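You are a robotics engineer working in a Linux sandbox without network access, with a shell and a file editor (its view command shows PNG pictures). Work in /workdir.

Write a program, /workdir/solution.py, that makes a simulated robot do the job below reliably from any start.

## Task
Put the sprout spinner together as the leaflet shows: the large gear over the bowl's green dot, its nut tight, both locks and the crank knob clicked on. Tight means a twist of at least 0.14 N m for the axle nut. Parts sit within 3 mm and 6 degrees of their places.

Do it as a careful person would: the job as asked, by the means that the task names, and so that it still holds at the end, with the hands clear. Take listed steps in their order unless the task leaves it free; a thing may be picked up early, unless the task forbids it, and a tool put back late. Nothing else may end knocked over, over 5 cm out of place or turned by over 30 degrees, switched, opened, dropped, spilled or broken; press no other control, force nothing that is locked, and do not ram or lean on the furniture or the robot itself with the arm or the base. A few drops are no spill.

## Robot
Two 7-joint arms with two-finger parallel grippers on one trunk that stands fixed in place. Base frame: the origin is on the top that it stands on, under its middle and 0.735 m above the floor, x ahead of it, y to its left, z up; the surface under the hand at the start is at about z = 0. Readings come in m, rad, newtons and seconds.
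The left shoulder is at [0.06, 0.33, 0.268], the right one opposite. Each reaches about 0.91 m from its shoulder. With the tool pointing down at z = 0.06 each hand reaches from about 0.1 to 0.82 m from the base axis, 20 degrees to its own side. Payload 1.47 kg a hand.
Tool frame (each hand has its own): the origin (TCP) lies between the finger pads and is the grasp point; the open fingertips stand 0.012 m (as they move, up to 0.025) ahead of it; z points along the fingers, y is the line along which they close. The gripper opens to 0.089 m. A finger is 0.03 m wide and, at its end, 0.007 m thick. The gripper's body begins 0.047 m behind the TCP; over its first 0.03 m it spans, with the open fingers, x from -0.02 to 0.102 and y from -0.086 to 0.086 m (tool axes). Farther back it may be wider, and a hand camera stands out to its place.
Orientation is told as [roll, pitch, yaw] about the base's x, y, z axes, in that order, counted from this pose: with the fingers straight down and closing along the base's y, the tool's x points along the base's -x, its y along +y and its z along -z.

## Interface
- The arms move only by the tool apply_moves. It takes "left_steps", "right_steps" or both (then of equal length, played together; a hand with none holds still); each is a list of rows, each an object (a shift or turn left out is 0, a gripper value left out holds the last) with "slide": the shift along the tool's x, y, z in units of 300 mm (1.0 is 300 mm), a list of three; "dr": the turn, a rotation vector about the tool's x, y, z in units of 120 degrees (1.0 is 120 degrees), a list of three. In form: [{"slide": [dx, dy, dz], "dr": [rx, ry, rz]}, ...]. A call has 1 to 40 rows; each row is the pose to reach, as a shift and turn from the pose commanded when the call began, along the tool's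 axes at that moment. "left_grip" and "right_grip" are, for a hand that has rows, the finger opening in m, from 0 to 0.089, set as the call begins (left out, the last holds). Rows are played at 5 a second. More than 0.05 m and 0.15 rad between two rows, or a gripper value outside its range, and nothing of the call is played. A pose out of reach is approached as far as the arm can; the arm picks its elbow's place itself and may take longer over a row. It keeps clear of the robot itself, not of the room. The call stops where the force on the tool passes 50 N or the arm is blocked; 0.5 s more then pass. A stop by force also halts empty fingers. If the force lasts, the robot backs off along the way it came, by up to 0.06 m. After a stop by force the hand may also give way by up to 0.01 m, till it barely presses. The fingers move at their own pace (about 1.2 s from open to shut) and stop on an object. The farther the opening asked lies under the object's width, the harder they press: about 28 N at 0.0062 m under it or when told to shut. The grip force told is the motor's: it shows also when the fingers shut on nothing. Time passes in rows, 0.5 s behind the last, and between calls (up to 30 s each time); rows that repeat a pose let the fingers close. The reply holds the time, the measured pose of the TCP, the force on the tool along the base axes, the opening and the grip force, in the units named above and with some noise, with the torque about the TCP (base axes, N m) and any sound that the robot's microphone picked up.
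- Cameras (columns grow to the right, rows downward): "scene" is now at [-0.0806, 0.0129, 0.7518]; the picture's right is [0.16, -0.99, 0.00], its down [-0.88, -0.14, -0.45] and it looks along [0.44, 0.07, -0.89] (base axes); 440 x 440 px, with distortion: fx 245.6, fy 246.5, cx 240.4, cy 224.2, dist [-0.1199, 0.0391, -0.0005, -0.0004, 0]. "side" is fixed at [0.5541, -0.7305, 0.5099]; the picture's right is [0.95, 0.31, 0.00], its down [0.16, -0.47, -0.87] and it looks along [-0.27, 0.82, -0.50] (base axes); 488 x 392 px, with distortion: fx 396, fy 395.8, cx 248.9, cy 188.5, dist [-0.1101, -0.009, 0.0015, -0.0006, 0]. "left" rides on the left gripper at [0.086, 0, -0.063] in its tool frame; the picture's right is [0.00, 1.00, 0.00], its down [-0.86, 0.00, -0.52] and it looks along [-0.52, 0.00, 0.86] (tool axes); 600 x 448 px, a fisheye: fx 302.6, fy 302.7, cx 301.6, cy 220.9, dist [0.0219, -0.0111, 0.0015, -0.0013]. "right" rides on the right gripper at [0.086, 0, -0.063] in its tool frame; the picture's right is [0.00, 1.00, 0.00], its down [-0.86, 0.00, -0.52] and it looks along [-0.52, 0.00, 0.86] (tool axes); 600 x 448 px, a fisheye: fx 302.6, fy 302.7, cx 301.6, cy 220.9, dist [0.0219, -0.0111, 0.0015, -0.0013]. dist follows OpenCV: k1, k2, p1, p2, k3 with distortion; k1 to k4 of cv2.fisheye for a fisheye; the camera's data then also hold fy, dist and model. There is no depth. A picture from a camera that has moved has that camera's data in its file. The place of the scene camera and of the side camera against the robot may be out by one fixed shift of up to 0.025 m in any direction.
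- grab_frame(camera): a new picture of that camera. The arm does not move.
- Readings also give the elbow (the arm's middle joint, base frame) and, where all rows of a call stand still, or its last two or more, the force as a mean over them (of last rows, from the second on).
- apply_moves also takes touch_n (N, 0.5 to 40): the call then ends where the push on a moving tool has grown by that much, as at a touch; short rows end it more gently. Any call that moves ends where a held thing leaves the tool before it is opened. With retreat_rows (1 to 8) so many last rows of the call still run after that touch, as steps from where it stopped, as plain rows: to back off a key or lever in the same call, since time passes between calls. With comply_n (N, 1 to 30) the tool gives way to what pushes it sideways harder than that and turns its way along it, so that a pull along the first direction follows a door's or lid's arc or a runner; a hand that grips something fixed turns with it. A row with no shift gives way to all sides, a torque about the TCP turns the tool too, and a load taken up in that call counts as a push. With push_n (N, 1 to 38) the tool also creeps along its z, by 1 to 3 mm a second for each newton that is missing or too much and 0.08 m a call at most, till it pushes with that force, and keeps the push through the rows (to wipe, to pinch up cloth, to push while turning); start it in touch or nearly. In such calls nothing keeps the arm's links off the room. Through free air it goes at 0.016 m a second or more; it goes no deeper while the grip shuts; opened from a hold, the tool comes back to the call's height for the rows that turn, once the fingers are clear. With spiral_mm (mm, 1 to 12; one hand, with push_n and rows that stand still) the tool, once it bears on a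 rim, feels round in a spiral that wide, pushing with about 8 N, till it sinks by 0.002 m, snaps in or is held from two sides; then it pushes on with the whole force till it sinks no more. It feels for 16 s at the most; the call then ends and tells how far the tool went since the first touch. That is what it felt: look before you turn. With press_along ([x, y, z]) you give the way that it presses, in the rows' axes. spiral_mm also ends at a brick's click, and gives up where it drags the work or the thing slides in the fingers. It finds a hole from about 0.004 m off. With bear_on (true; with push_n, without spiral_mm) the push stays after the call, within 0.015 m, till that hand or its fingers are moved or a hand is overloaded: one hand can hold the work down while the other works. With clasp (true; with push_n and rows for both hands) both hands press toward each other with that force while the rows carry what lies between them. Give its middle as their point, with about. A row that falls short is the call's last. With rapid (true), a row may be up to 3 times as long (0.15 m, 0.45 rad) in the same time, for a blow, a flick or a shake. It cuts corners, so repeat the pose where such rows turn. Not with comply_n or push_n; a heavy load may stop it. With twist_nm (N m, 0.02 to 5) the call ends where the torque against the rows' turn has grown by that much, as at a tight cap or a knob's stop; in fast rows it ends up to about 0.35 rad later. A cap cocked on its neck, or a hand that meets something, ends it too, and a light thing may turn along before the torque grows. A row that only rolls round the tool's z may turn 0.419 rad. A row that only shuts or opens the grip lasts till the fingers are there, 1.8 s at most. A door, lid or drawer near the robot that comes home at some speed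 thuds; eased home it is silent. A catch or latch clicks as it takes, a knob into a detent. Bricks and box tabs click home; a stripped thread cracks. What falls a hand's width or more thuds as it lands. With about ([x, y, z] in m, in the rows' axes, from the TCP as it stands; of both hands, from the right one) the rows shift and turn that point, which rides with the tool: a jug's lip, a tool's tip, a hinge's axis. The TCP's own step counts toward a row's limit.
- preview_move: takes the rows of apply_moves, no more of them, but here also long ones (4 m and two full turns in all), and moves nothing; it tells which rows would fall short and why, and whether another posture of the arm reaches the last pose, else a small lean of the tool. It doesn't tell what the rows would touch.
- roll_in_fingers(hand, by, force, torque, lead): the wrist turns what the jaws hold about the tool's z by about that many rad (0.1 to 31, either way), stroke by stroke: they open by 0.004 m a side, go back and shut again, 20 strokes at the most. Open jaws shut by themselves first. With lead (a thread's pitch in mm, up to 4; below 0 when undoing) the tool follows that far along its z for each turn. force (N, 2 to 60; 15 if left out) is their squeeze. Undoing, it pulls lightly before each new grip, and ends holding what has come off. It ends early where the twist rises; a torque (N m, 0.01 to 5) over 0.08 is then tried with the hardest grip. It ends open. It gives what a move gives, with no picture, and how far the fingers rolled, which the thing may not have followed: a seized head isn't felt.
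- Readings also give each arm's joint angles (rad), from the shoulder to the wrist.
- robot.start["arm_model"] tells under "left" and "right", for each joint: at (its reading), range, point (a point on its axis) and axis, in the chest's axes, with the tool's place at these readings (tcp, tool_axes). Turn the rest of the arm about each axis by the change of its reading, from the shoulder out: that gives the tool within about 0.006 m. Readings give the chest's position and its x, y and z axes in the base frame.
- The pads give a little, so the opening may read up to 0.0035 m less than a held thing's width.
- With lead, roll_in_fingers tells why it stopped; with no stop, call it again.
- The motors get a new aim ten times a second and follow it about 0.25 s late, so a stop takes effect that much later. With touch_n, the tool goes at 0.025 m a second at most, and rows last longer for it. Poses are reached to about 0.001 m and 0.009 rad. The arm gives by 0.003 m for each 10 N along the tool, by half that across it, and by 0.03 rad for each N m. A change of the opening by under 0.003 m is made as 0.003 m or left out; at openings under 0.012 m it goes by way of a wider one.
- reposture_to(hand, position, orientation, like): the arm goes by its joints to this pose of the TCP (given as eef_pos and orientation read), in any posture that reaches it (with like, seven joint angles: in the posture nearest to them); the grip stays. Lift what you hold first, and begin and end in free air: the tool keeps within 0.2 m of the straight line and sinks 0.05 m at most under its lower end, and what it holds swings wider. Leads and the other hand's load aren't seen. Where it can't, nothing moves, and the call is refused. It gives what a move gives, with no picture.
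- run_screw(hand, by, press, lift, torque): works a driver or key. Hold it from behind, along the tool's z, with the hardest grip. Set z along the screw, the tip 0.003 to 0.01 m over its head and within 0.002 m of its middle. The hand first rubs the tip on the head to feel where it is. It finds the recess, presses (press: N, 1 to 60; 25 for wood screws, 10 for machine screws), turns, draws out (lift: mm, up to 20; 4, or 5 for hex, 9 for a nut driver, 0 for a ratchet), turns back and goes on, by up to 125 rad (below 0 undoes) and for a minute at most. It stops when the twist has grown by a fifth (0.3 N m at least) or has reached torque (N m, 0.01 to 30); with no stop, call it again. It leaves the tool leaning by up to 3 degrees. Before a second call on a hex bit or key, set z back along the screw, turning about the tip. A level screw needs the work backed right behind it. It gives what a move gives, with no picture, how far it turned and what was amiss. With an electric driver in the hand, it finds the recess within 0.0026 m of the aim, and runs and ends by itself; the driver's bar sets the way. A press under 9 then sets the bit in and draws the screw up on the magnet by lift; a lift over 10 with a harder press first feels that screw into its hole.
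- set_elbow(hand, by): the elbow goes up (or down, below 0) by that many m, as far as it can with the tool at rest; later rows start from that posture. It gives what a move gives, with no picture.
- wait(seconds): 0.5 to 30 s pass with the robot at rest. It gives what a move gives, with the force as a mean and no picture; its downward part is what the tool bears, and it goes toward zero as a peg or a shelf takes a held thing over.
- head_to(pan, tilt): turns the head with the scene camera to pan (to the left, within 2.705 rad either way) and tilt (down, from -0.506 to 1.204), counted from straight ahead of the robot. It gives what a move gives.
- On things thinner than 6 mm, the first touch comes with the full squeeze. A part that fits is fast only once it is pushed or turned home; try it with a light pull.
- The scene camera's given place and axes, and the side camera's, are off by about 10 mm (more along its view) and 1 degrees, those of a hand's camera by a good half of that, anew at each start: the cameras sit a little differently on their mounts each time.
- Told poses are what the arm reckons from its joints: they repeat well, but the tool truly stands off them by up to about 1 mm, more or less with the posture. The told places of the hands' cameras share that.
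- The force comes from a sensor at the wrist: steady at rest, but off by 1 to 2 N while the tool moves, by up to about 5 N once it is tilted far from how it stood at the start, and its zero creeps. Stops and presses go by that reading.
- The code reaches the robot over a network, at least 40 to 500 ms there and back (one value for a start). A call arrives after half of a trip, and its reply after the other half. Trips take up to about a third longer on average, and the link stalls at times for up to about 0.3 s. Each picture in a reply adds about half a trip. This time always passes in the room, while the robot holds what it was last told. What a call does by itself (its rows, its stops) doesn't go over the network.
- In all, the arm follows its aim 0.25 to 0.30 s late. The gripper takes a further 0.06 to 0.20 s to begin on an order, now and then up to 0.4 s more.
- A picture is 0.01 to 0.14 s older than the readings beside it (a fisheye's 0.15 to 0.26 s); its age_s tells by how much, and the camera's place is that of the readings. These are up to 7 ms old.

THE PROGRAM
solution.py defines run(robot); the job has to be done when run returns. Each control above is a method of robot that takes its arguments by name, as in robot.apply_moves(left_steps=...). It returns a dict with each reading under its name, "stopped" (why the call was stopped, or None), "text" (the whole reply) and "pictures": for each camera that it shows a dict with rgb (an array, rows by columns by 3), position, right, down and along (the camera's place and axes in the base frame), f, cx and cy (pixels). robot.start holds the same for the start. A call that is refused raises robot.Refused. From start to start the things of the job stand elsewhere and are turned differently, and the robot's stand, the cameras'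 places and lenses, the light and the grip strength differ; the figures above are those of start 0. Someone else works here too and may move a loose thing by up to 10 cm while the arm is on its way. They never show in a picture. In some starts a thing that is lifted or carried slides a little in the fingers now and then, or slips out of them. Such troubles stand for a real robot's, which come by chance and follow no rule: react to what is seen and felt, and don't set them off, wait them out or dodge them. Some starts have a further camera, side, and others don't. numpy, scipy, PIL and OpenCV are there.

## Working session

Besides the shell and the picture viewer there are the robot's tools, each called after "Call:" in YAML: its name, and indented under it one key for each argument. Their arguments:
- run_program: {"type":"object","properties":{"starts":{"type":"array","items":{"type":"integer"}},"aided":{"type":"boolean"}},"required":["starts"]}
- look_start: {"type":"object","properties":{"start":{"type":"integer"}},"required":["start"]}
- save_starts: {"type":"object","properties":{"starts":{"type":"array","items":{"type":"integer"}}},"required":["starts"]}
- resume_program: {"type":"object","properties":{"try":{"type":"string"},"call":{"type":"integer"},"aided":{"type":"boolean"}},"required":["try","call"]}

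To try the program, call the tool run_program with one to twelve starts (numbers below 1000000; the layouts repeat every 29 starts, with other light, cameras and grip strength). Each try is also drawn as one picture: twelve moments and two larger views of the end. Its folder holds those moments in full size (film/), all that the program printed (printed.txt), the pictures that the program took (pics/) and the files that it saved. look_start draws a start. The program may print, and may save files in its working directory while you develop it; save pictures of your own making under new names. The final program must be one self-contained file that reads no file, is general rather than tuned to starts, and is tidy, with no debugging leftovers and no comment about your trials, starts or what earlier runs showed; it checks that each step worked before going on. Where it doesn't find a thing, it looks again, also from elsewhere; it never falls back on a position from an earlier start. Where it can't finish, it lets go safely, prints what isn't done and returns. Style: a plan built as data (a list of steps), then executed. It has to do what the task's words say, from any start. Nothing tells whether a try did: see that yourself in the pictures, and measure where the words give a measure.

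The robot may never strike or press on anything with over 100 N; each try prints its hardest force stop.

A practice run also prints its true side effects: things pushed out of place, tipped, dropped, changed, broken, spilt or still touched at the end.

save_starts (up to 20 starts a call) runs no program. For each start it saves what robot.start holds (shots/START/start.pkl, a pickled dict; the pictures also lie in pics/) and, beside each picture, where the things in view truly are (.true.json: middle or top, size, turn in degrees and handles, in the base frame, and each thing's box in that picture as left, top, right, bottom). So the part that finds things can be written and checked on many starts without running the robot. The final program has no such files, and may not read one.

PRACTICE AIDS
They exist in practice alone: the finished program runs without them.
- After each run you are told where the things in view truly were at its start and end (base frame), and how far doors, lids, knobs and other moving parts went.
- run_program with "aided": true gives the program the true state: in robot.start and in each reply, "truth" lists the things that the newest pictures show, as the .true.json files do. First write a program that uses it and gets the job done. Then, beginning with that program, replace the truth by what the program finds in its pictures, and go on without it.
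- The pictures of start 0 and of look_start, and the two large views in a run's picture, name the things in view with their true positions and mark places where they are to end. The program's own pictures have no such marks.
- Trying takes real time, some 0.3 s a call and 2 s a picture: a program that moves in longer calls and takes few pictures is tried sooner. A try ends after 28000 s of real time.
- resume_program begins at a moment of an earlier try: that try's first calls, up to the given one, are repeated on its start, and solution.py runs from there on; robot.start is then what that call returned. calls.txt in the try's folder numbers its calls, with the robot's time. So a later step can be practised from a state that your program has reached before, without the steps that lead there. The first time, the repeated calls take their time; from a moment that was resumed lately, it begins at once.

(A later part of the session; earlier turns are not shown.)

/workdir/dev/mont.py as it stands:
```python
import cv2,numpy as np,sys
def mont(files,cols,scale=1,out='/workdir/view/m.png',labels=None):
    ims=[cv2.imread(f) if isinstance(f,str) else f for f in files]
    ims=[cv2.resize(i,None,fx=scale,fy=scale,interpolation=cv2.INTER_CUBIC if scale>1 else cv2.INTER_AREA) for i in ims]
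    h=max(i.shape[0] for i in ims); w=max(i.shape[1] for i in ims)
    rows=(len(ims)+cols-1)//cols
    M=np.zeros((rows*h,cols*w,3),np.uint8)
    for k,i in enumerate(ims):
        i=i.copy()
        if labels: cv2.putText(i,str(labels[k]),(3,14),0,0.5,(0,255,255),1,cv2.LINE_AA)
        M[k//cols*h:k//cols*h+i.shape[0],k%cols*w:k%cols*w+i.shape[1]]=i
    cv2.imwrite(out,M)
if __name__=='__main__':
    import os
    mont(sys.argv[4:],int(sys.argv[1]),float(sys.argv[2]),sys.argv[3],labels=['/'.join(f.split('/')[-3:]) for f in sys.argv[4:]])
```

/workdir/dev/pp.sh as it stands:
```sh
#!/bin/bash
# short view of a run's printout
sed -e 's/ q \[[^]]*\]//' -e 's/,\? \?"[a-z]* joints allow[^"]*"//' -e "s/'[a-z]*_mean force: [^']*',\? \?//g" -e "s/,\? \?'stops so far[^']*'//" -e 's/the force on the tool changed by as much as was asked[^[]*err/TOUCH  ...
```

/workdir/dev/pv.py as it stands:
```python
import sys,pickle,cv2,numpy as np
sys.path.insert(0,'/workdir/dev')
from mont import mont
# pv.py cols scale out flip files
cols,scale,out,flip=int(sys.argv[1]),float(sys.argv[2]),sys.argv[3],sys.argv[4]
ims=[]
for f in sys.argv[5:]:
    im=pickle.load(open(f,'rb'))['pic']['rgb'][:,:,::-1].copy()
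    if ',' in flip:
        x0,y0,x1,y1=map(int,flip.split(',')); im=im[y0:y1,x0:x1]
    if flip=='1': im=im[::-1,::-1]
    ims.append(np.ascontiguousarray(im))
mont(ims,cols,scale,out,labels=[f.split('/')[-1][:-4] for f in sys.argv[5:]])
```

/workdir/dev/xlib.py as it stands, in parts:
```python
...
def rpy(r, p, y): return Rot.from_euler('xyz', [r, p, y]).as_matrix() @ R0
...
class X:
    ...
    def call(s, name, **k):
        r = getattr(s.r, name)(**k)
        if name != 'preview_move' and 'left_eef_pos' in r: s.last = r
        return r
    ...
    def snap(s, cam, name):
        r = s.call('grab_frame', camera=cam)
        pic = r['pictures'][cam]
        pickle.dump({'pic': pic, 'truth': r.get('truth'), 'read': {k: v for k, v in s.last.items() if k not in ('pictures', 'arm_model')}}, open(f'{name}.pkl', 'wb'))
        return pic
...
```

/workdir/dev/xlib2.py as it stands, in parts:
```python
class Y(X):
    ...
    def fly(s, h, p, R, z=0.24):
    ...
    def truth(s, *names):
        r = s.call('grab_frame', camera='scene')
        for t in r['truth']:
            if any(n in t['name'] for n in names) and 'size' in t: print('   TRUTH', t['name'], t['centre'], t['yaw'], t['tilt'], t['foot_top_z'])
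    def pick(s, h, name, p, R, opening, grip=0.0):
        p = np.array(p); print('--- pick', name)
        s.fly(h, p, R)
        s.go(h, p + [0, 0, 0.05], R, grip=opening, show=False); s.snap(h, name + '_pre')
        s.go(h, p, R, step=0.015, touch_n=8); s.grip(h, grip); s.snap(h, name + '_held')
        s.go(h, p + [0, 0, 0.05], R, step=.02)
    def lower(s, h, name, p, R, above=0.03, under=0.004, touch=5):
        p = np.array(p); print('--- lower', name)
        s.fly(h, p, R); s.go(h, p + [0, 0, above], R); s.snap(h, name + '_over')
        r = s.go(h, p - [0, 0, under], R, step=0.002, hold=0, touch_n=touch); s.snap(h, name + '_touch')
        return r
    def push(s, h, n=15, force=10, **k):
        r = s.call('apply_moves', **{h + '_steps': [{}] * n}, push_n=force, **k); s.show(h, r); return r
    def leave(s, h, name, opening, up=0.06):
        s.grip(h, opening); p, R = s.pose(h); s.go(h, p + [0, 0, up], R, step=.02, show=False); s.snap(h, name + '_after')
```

Call:
resume_program:
  try: "014_start0"
  call: 193
  aided: true

```text
start 0: the program ran to its end; ended at 458 s after 36 calls; force stops 0; side effects: sp nut is still touched; picture: runs/015_start0/film.png
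truly, at the start (base frame, m): spinner bowl middle [0.293, 0.073, 0.052], turned -105.0 degrees; spinner basket middle [0.29, 0.355, 0.04], turned 76.0 degrees; drive disc middle [0.438, 0.525, 0.033], turned -84.0 degrees; spinner lid middle [0.385, -0.193, 0.024], turned -92.0 degrees; small gear middle [0.304, 0.23, 0.01], turned 129.0 degrees; large gear middle [0.198, -0.144, 0.021], turned -102.0 degrees; lid lock middle [0.165, 0.459, 0.01], turned -115.0 degrees; lid lock middle [0.212, -0.284, 0.02], turned 116.0 degrees; axle nut middle [0.326, -0.377, 0.013], turned -43.0 degrees; black crank knob middle [0.208, -0.236, 0.02], turned -7.0 degrees; spinner parts board middle [0.34, 0.4, 0.005], turned -90.0 degrees; sprout spinner leaflet middle [0.615, 0.069, 0.133], turned -91.0 degrees; spinner parts board middle [0.325, -0.211, 0.005], turned -92.0 degrees
truly, at the end (base frame, m): spinner bowl middle [0.262, 0.036, 0.052], turned -162.0 degrees; drive disc middle [0.262, 0.035, 0.087], turned 152.0 degrees; spinner lid middle [0.261, 0.036, 0.101], turned -162.0 degrees; small gear middle [0.262, 0.035, 0.101], turned 92.0 degrees; large gear middle [0.247, 0.082, 0.101], turned -178.0 degrees; lid lock middle [0.165, 0.459, 0.01], turned -115.0 degrees; lid lock middle [0.174, 0.007, 0.101], turned 98.0 degrees; axle nut middle [0.246, 0.082, 0.118], turned -106.0 degrees; black crank knob middle [0.206, -0.233, 0.02], turned 135.0 degrees; spinner parts board middle [0.34, 0.4, 0.005], turned -90.0 degrees; spinner parts board middle [0.325, -0.211, 0.005], turned -92.0 degrees; sprout spinner leaflet middle [0.615, 0.069, 0.133], turned -91.0 degrees
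, 0.118] -49.0 0 [0.105, 0.13]
4 [0.004, -0.001, 2.724] [0.06, -0.03, 0.37] [-0.1, -0.4, 0.3] 0.0248 []
5 [0.002, -0.005, 2.69] [0.14, 0.03, 0.38] [-0.2, 2.2, 0.3] 0.0248 []
6 [-0.002, -0.005, 2.658] [0.1, 0.03, 0.39] [0.0, 2.8, 0.3] 0.0248 []
   TRUTH spinner bowl [0.293, 0.074, 0.052] -105.0 0 [0.0, 0.103]
   TRUTH axle nut [0.247, 0.086, 0.118] -50.0 0 [0.105, 0.131]
7 [-0.002, -0.005, 2.616] [0.06, -0.01, 0.29] [-0.6, 3.2, 0.4] 0.0248 []
8 [-0.002, -0.003, 2.531] [0.05, -0.03, 0.32] [-0.1, 3.1, 0.0] 0.0248 []
9 [0.0, 0.002, 2.445] [0.15, -0.08, 0.41] [1.1, 2.8, 0.1] 0.0244 []
   TRUTH spinner bowl [0.294, 0.073, 0.052] -106.0 0 [0.0, 0.103]
   TRUTH axle nut [0.247, 0.086, 0.118] -50.0 0 [0.106, 0.131]
10 [-0.002, -0.005, 2.356] [0.11, -0.13, 0.43] [1.8, 3.1, 0.5] 0.0248 []
11 [-0.003, -0.002, 2.269] [0.15, -0.22, 0.37] [3.0, 3.1, 0.4] 0.0248 []
12 [-0.005, 0.0, 2.177] [0.1, -0.19, 0.35] [3.3, 2.7, 0.2] 0.0248 []
   TRUTH spinner bowl [0.294, 0.065, 0.052] -116.0 0 [0.0, 0.103]
   TRUTH axle nut [0.249, 0.085, 0.118] -60.0 1 [0.105, 0.131]
13 [0.0, 0.0, 2.094] [0.22, -0.18, 0.35] [3.0, 2.0, 0.1] 0.0248 []
14 [0.0, -0.004, 2.003] [0.08, -0.17, 0.31] [3.1, 1.8, 0.8] 0.0248 []
15 [-0.004, -0.002, 1.916] [0.19, -0.21, 0.34] [3.2, 1.4, 0.8] 0.0248 []
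   TRUTH spinner bowl [0.293, 0.058, 0.052] -122.0 0 [0.0, 0.103]
   TRUTH axle nut [0.251, 0.083, 0.118] -66.0 1 [0.105, 0.132]
16 [-0.002, 0.0, 1.826] [0.17, -0.17, 0.27] [5.1, 1.4, 0.3] 0.0248 []
17 [0.002, 0.0, 1.738] [0.03, -0.15, 0.27] [4.5, -0.3, 0.9] 0.0244 []
18 [0.0, 0.0, 1.65] [0.01, -0.03, 0.19] [3.7, -1.7, 2.1] 0.0244 []
   TRUTH spinner bowl [0.288, 0.049, 0.052] -131.0 0 [0.0, 0.103]
   TRUTH axle nut [0.251, 0.081, 0.118] -75.0 1 [0.105, 0.131]
19 [-0.002, 0.002, 1.567] [0.04, -0.04, 0.27] [3.2, -1.8, 1.2] 0.0244 []
20 [-0.003, 0.004, 1.475] [0.09, -0.08, 0.27] [3.4, -2.0, 0.8] 0.0244 []
21 [-0.002, 0.007, 1.393] [0.04, -0.05, 0.3] [2.3, -2.4, 1.0] 0.0244 []
   TRUTH spinner bowl [0.277, 0.042, 0.052] -145.0 0 [0.0, 0.103]
   TRUTH axle nut [0.248, 0.081, 0.118] -89.0 1 [0.105, 0.131]
22 [-0.003, 0.002, 1.309] [0.06, -0.12, 0.35] [3.3, -0.5, 0.2] 0.0248 []
23 [0.0, 0.003, 1.218] [0.0, -0.02, 0.31] [2.7, -2.1, 0.5] 0.0248 []
24 [-0.002, 0.004, 1.137] [0.04, -0.06, 0.35] [2.2, -2.0, 0.7] 0.0248 []
   TRUTH spinner bowl [0.266, 0.036, 0.052] -157.0 0 [0.0, 0.103]
   TRUTH axle nut [0.247, 0.081, 0.118] -101.0 1 [0.105, 0.131]
25 [-0.003, 0.005, 1.049] [0.03, -0.05, 0.39] [2.2, -1.6, 0.5] 0.0248 []
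```

```bash
cd /workdir; bash dev/pp.sh runs/015_start0/printed.txt 220 | grep -av "0.459\|TEXT \[, \]" | head -70
```

```text
t=425.2 right pos [0.2465, 0.0856, 0.1464] ori [0.003, -0.003, 2.885] F [-0.4, -0.2, 0.6] M [0.05, -0.06, -0.01] gap 0.0248 gf 28.2 stop=None 
0 [0.004, -0.004, 2.862] [0.06, -0.04, 0.24] [0.1, 0.0, -0.1] 0.0248 []
   TRUTH spinner bowl [0.293, 0.074, 0.052] -105.0 0 [0.0, 0.103]
   TRUTH axle nut [0.247, 0.086, 0.118] -43.0 0 [0.105, 0.13]
1 [0.004, -0.004, 2.826] [0.08, 0.04, 0.24] [0.4, -0.4, 0.6] 0.0248 []
2 [0.003, -0.002, 2.789] [0.03, 0.02, 0.24] [0.3, -0.3, 0.3] 0.0248 []
3 [0.004, -0.002, 2.758] [0.04, 0.03, 0.24] [0.5, -0.4, 0.3] 0.0248 []
   TRUTH spinner bowl [0.293, 0.074, 0.052] -105.0 0 [0.0, 0.103]
   TRUTH axle nut [0.247, 0.086, 0.118] -49.0 0 [0.105, 0.13]
4 [0.004, -0.001, 2.724] [0.06, -0.03, 0.37] [-0.1, -0.4, 0.3] 0.0248 []
5 [0.002, -0.005, 2.69] [0.14, 0.03, 0.38] [-0.2, 2.2, 0.3] 0.0248 []
6 [-0.002, -0.005, 2.658] [0.1, 0.03, 0.39] [0.0, 2.8, 0.3] 0.0248 []
   TRUTH spinner bowl [0.293, 0.074, 0.052] -105.0 0 [0.0, 0.103]
   TRUTH axle nut [0.247, 0.086, 0.118] -50.0 0 [0.105, 0.131]
7 [-0.002, -0.005, 2.616] [0.06, -0.01, 0.29] [-0.6, 3.2, 0.4] 0.0248 []
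8 [-0.002, -0.003, 2.531] [0.05, -0.03, 0.32] [-0.1, 3.1, 0.0] 0.0248 []
9 [0.0, 0.002, 2.445] [0.15, -0.08, 0.41] [1.1, 2.8, 0.1] 0.0244 []
   TRUTH spinner bowl [0.294, 0.073, 0.052] -106.0 0 [0.0, 0.103]
   TRUTH axle nut [0.247, 0.086, 0.118] -50.0 0 [0.106, 0.131]
10 [-0.002, -0.005, 2.356] [0.11, -0.13, 0.43] [1.8, 3.1, 0.5] 0.0248 []
11 [-0.003, -0.002, 2.269] [0.15, -0.22, 0.37] [3.0, 3.1, 0.4] 0.0248 []
12 [-0.005, 0.0, 2.177] [0.1, -0.19, 0.35] [3.3, 2.7, 0.2] 0.0248 []
   TRUTH spinner bowl [0.294, 0.065, 0.052] -116.0 0 [0.0, 0.103]
   TRUTH axle nut [0.249, 0.085, 0.118] -60.0 1 [0.105, 0.131]
13 [0.0, 0.0, 2.094] [0.22, -0.18, 0.35] [3.0, 2.0, 0.1] 0.0248 []
14 [0.0, -0.004, 2.003] [0.08, -0.17, 0.31] [3.1, 1.8, 0.8] 0.0248 []
15 [-0.004, -0.002, 1.916] [0.19, -0.21, 0.34] [3.2, 1.4, 0.8] 0.0248 []
   TRUTH spinner bowl [0.293, 0.058, 0.052] -122.0 0 [0.0, 0.103]
   TRUTH axle nut [0.251, 0.083, 0.118] -66.0 1 [0.105, 0.132]
16 [-0.002, 0.0, 1.826] [0.17, -0.17, 0.27] [5.1, 1.4, 0.3] 0.0248 []
17 [0.002, 0.0, 1.738] [0.03, -0.15, 0.27] [4.5, -0.3, 0.9] 0.0244 []
18 [0.0, 0.0, 1.65] [0.01, -0.03, 0.19] [3.7, -1.7, 2.1] 0.0244 []
   TRUTH spinner bowl [0.288, 0.049, 0.052] -131.0 0 [0.0, 0.103]
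   TRUTH axle nut [0.251, 0.081, 0.118] -75.0 1 [0.105, 0.131]
19 [-0.002, 0.002, 1.567] [0.04, -0.04, 0.27] [3.2, -1.8, 1.2] 0.0244 []
20 [-0.003, 0.004, 1.475] [0.09, -0.08, 0.27] [3.4, -2.0, 0.8] 0.0244 []
21 [-0.002, 0.007, 1.393] [0.04, -0.05, 0.3] [2.3, -2.4, 1.0] 0.0244 []
   TRUTH spinner bowl [0.277, 0.042, 0.052] -145.0 0 [0.0, 0.103]
   TRUTH axle nut [0.248, 0.081, 0.118] -89.0 1 [0.105, 0.131]
22 [-0.003, 0.002, 1.309] [0.06, -0.12, 0.35] [3.3, -0.5, 0.2] 0.0248 []
23 [0.0, 0.003, 1.218] [0.0, -0.02, 0.31] [2.7, -2.1, 0.5] 0.0248 []
24 [-0.002, 0.004, 1.137] [0.04, -0.06, 0.35] [2.2, -2.0, 0.7] 0.0248 []
   TRUTH spinner bowl [0.266, 0.036, 0.052] -157.0 0 [0.0, 0.103]
   TRUTH axle nut [0.247, 0.081, 0.118] -101.0 1 [0.105, 0.131]
25 [-0.003, 0.005, 1.049] [0.03, -0.05, 0.39] [2.2, -1.6, 0.5] 0.0248 []
```

```bash
cd /workdir; cat > dev/e14.py <<'EOF'
def run(robot):
    x = Y(robot); r = math.radians; Z = np.array([0, 0, 1.])
    up = np.array([-0.669, -0.743, 0]); c = np.array([0.2068, -0.2325, 0.0195]) + 0.008 * up
    R = rpy(0, r(-20), r(-132)); off = np.array([0.004, 0, 0.0235])
    x.pick('right', 'knob', c - R @ off, R, 0.04); x.truth('knob')
    R = rpy(0, r(-20), r(-180)); c = np.array([0.36, -0.2, 0.0195])
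    x.lower('right', 'knob', c - R @ off, R, above=0.02, touch=3); x.leave('right', 'knob', 0.04); x.truth('knob')
    R = rpy(0, r(-20), 0)
    x.fly('right', c, R)
    q = x.call('grab_frame', camera='scene'); k = [t for t in q['truth'] if 'knob' in t['name']][0]; print(k)
    c = np.array([0.36, k['centre'][1] + .0005, 0.0195])
    x.pick('right', 'knob2', c - R @ off, R, 0.04); x.truth('knob')
    P = np.array([0.2475, 0.0865, 0]) + 0.025 * np.array([math.cos(r(-121)), math.sin(r(-121)), 0])
    R = rpy(0, r(70), r(59 - 180)); c = P + Z * (0.102 + 0.030) + np.array([0.002, -0.0015, 0])
    x.lower('right', 'knob2', c - R @ off, R, above=0.025, under=0.002, touch=3); x.truth('knob', 'large')
    x.push('right', 2, 10, spiral_mm=5, press_along=list(R.T @ -Z)); x.truth('knob', 'large'); x.snap('right', 'knob_spiral')
    for f in (12, 16, 20, 25):
        x.push('right', 8, f, press_along=list(R.T @ -Z)); x.truth('knob', 'large')
    x.snap('right', 'knob_pushed')
    x.leave('right', 'knob2', 0.035); x.truth('knob', 'bowl', 'large')
EOF
cat dev/xlib.py dev/kin.py dev/xlib2.py dev/e14.py > solution.py
```

```text
(no output)
```

Call:
resume_program:
  try: "014_start0"
  call: 197
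  aided: true

```text
start 0: the program crashed; ended at 469 s after 32 calls; force stops 0; side effects: sp knob is still touched; picture: runs/016_start0/film.png
truly, at the start (base frame, m): spinner bowl middle [0.293, 0.073, 0.052], turned -105.0 degrees; spinner basket middle [0.29, 0.355, 0.04], turned 76.0 degrees; drive disc middle [0.438, 0.525, 0.033], turned -84.0 degrees; spinner lid middle [0.385, -0.193, 0.024], turned -92.0 degrees; small gear middle [0.304, 0.23, 0.01], turned 129.0 degrees; large gear middle [0.198, -0.144, 0.021], turned -102.0 degrees; lid lock middle [0.165, 0.459, 0.01], turned -115.0 degrees; lid lock middle [0.212, -0.284, 0.02], turned 116.0 degrees; axle nut middle [0.326, -0.377, 0.013], turned -43.0 degrees; black crank knob middle [0.208, -0.236, 0.02], turned -7.0 degrees; spinner parts board middle [0.34, 0.4, 0.005], turned -90.0 degrees; sprout spinner leaflet middle [0.615, 0.069, 0.133], turned -91.0 degrees; spinner parts board middle [0.325, -0.211, 0.005], turned -92.0 degrees
truly, at the end (base frame, m): spinner bowl middle [0.293, 0.074, 0.052], turned -105.0 degrees; drive disc middle [0.293, 0.073, 0.087], turned -156.0 degrees; spinner lid middle [0.293, 0.074, 0.1], turned -105.0 degrees; small gear middle [0.293, 0.073, 0.1], turned 151.0 degrees; large gear middle [0.247, 0.086, 0.101], turned -121.0 degrees; lid lock middle [0.165, 0.459, 0.01], turned -115.0 degrees; lid lock middle [0.269, -0.015, 0.101], turned 155.0 degrees; axle nut middle [0.247, 0.086, 0.118], turned -42.0 degrees; black crank knob middle [0.366, -0.198, 0.216], turned 90.0 degrees; spinner parts board middle [0.325, -0.211, 0.005], turned -92.0 degrees; spinner parts board middle [0.34, 0.4, 0.005], turned -90.0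 degrees; napkin middle [0.281, -0.494, 0.022], its own corners [[0.389, -0.496, 0.006], [0.291, -0.458, 0.001], [0.171, -0.468, 0.001], [0.261, -0.552, 0.001]], 16% lying open; sprout spinner leaflet middle [0.615, 0.069, 0.133], turned -91.0 degrees
 -0.2, 0.019], 'size': [0.019, 0.019, 0.044], 'yaw': 90.0, 'tilt': 90, 'foot_top_z': [0.006, 0.033]}
--- pick knob2
t=458.7 right pos [0.3556, -0.1998, 0.2396] ori [0.003, -0.349, -0.002] F [0.0, -0.4, -0.1] M [0.06, 0.01, 0.02] gap 0.0396 gf 0.1 q [0.405, -0.792, 0.094, 2.761, -0.119, 0.862, -2.594] stop=None err [-0.1 -0.3 -0.4]
t=463.9 right pos [0.356, -0.2001, 0.0435] ori [0.004, -0.347, -0.002] F [-0.5, -0.2, -0.1] M [0.03, -0.06, 0.01] gap 0.0396 gf 0.1 q [-0.412, -0.201, 0.777, 2.979, -0.661, -0.026, -2.101] stop=None err [ 0.3 -0.6  0.5]
    TEXT ["right joints allow a turn about the tool's z of: [0.524, -1.222]"]
t=465.4 right pos [0.3559, -0.2002, 0.0434] ori [0.002, -0.347, -0.002] F [-0.4, -0.3, 0.1] M [0.04, -0.03, 0.01] gap 0.0188 gf 27.4 q [-0.414, -0.201, 0.777, 2.979, -0.661, -0.026, -2.101] stop=None 
    TEXT ['left_mean force: [-0.02, -0.34, -0.36]', 'right_mean force: [-0.33, -0.34, 0.04]', "right joints allow a turn about the tool's z of: [0.524, -1.222]"]
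t=467.1 right pos [0.3554, -0.1984, 0.0928] ori [0.004, -0.347, -0.002] F [0.0, -0.5, -0.2] M [0.07, 0.01, 0.02] gap 0.0188 gf 23.1 q [0.291, -0.408, 0.162, 2.997, -0.344, 0.246, -2.37] stop=None err [-0.3  1.1 -0.2]
    TEXT ["right joints allow a turn about the tool's z of: [3.491, -1.222]"]
   TRUTH black crank knob [0.367, -0.198, 0.069] 90.0 90 [0.055, 0.082]
--- lower knob2
Traceback (most recent call last):
  File "solution.py", line 191, in run
    x.lower('right', 'knob2', c - R @ off, R, above=0.025, under=0.002, touch=3); x.truth('knob', 'large')
    ~~~~~~~^^^^^^^^^^^^^^^^^^^^^^^^^^^^^^^^^^^^^^^^^^^^^^^^^^^^^^^^^^^^^^^^^^^^^
  File "solution.py", line 170, in lower
    s.fly(h, p, R); s.go(h, p + [0, 0, above], R); s.snap(h, name + '_over')
    ~~~~~^^^^^^^^^
  File "solution.py", line 156, in fly
    r = s.call('reposture_to', hand=h, position=[float(v) for v in t], orientation=list(Rot.from_matrix(R @ R0).as_euler('xyz')), like=[float(v) for v in q])
  File "solution.py", line 18, in call
    r = getattr(s.r, name)(**k)
Refused: it found no way there; nothing moved
```

```bash
cd /workdir; bash dev/pp.sh runs/016_start0/printed.txt 420 | grep -av "0.459\|TEXT \[, \]" | head -70;  d=runs/016_start0; python3 dev/pv.py 3 0.9 view/m.png 0  $d/knob_{pre,held,after}.pkl $d/knob2_{held,over,touch}.pkl $d/knob_{spiral,pushed}.pkl $d/knob2_after.pkl
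```

```text
--- pick knob
t=430.9 right pos [0.2037, -0.2357, 0.2396] ori [-0.002, -0.346, -2.301] F [-0.5, 0.1, 0.2] M [-0.01, -0.06, 0.01] gap 0.0404 gf 0.1 stop=None err [-0.6 -0.4 -0.4]
t=435.8 right pos [0.2051, -0.2354, 0.0429] ori [-0.003, -0.348, -2.309] F [-0.3, -0.2, 0.0] M [0.02, -0.04, 0.0] gap 0.0404 gf 0.0 stop=None err [ 0.8 -0.1 -0.1]
t=437.3 right pos [0.2052, -0.2353, 0.043] ori [-0.003, -0.348, -2.309] F [-0.3, -0.1, 0.1] M [0.02, -0.06, 0.01] gap 0.0188 gf 27.9 stop=None 
t=439.0 right pos [0.2038, -0.2353, 0.093] ori [0.0, -0.351, -2.302] F [-0.1, -0.1, 0.0] M [0.01, 0.0, 0.0] gap 0.0188 gf 28.0 stop=None err [-0.5 -0.   0. ]
   TRUTH black crank knob [0.206, -0.234, 0.07] 137.0 89 [0.056, 0.083]
--- lower knob
t=442.7 right pos [0.3645, -0.2001, 0.2396] ori [-0.002, -0.349, -3.14] F [-0.2, -0.2, 0.1] M [0.03, -0.03, -0.02] gap 0.0188 gf 28.2 stop=None err [ 0.2 -0.1 -0.4]
t=444.4 right pos [0.3632, -0.2002, 0.0633] ori [-0.002, -0.349, -3.14] F [-0.1, -0.3, 0.4] M [0.04, -0.03, -0.02] gap 0.0188 gf 27.1 stop=None err [-1.1 -0.2  0.3]
t=447.9 right pos [0.365, -0.1998, 0.043] ori [0.0, -0.349, -3.14] F [-0.8, -0.5, 0.7] M [0.05, -0.1, -0.02] gap 0.0188 gf 28.4 stop=stopped in row 13 (right hand): TOUCH err [0.7 0.2 4. ]
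    TEXT [, "stopped in row 13 (right hand): the force on the tool changed by as much as was asked; the commanded pose now lies on the row's line, as far along as the tool got"]
t=449.7 right pos [0.365, -0.1998, 0.043] ori [-0.002, -0.349, -3.14] F [-0.6, -0.2, 0.0] M [0.02, -0.07, -0.01] gap 0.0396 gf 0.1 stop=None 
   TRUTH black crank knob [0.367, -0.2, 0.019] 90.0 90 [0.006, 0.033]
t=457.6 right pos [0.3599, -0.2, 0.2394] ori [0.003, -0.349, -0.002] F [-0.4, -0.5, 0.4] M [0.07, -0.02, 0.03] gap 0.0396 gf 0.1 stop=None err [-0.1  0.  -0.6]
{'name': 'black crank knob', 'centre': [0.367, -0.2, 0.019], 'size': [0.019, 0.019, 0.044], 'yaw': 90.0, 'tilt': 90, 'foot_top_z': [0.006, 0.033]}
--- pick knob2
t=458.7 right pos [0.3556, -0.1998, 0.2396] ori [0.003, -0.349, -0.002] F [0.0, -0.4, -0.1] M [0.06, 0.01, 0.02] gap 0.0396 gf 0.1 stop=None err [-0.1 -0.3 -0.4]
t=463.9 right pos [0.356, -0.2001, 0.0435] ori [0.004, -0.347, -0.002] F [-0.5, -0.2, -0.1] M [0.03, -0.06, 0.01] gap 0.0396 gf 0.1 stop=None err [ 0.3 -0.6  0.5]
t=465.4 right pos [0.3559, -0.2002, 0.0434] ori [0.002, -0.347, -0.002] F [-0.4, -0.3, 0.1] M [0.04, -0.03, 0.01] gap 0.0188 gf 27.4 stop=None 
t=467.1 right pos [0.3554, -0.1984, 0.0928] ori [0.004, -0.347, -0.002] F [0.0, -0.5, -0.2] M [0.07, 0.01, 0.02] gap 0.0188 gf 23.1 stop=None err [-0.3  1.1 -0.2]
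   TRUTH black crank knob [0.367, -0.198, 0.069] 90.0 90 [0.055, 0.082]
--- lower knob2
Traceback (most recent call last):
  File "solution.py", line 191, in run
    x.lower('right', 'knob2', c - R @ off, R, above=0.025, under=0.002, touch=3); x.truth('knob', 'large')
    ~~~~~~~^^^^^^^^^^^^^^^^^^^^^^^^^^^^^^^^^^^^^^^^^^^^^^^^^^^^^^^^^^^^^^^^^^^^^
  File "solution.py", line 170, in lower
    s.fly(h, p, R); s.go(h, p + [0, 0, above], R); s.snap(h, name + '_over')
    ~~~~~^^^^^^^^^
  File "solution.py", line 156, in fly
    r = s.call('reposture_to', hand=h, position=[float(v) for v in t], orientation=list(Rot.from_matrix(R @ R0).as_euler('xyz')), like=[float(v) for v in q])
  File "solution.py", line 18, in call
    r = getattr(s.r, name)(**k)
Refused: it found no way there; nothing movedTraceback (most recent call last):
  File "/workdir/dev/pv.py", line 8, in <module>
    im=pickle.load(open(f,'rb'))['pic']['rgb'][:,:,::-1].copy()
                   ~~~~^^^^^^^^
FileNotFoundError: [Errno 2] No such file or directory: 'runs/016_start0/knob2_over.pkl'
```

View /workdir/view/m.png

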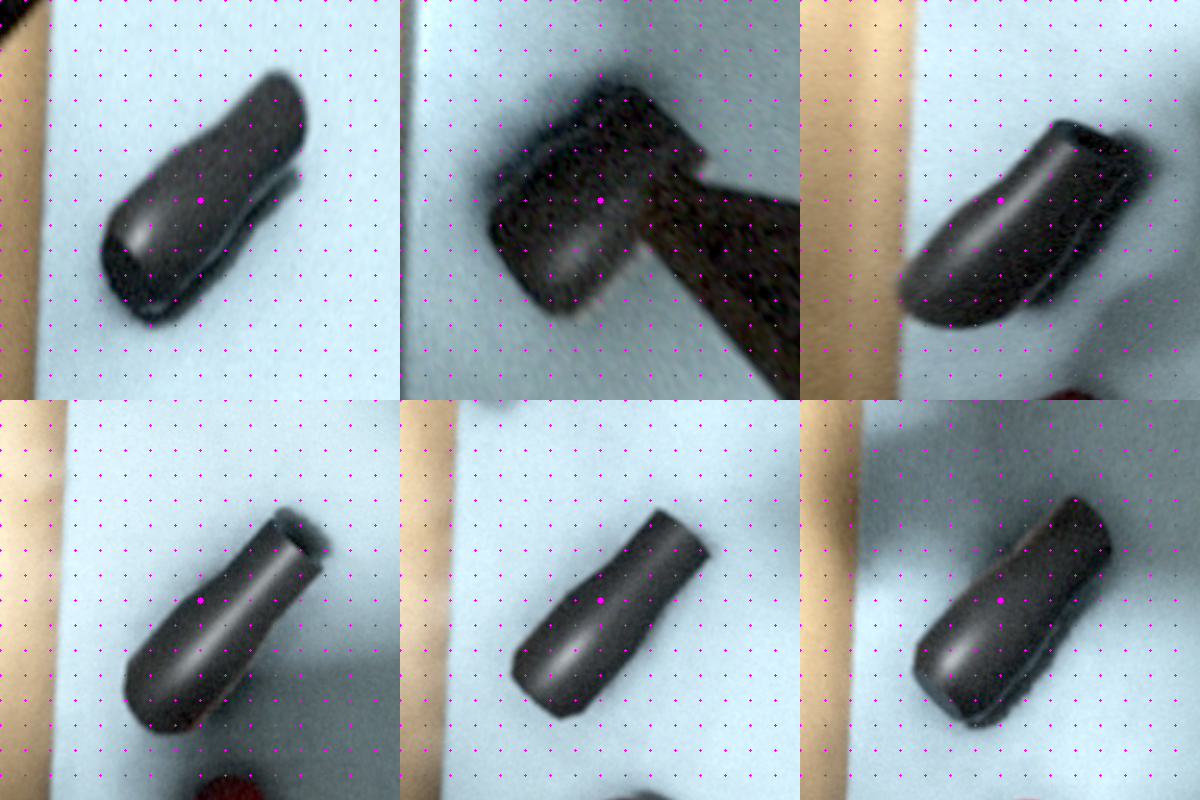

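```bash
cd /workdir; python3 dev/mont.py 6 0.68 view/m.png $(for s in $(seq 0 23); do echo shots/$s/pics/*scene.png; done); python3 dev/mont.py 5 0.62 view/m2.png $(for s in 1 2 3 4 5 6 7 8 9 10 11 12 13 14 15 16 17 18 19 20 21 22 23 24 25; do echo shots/$s/pics/*right.png; done)
```

```text
(no output)
```

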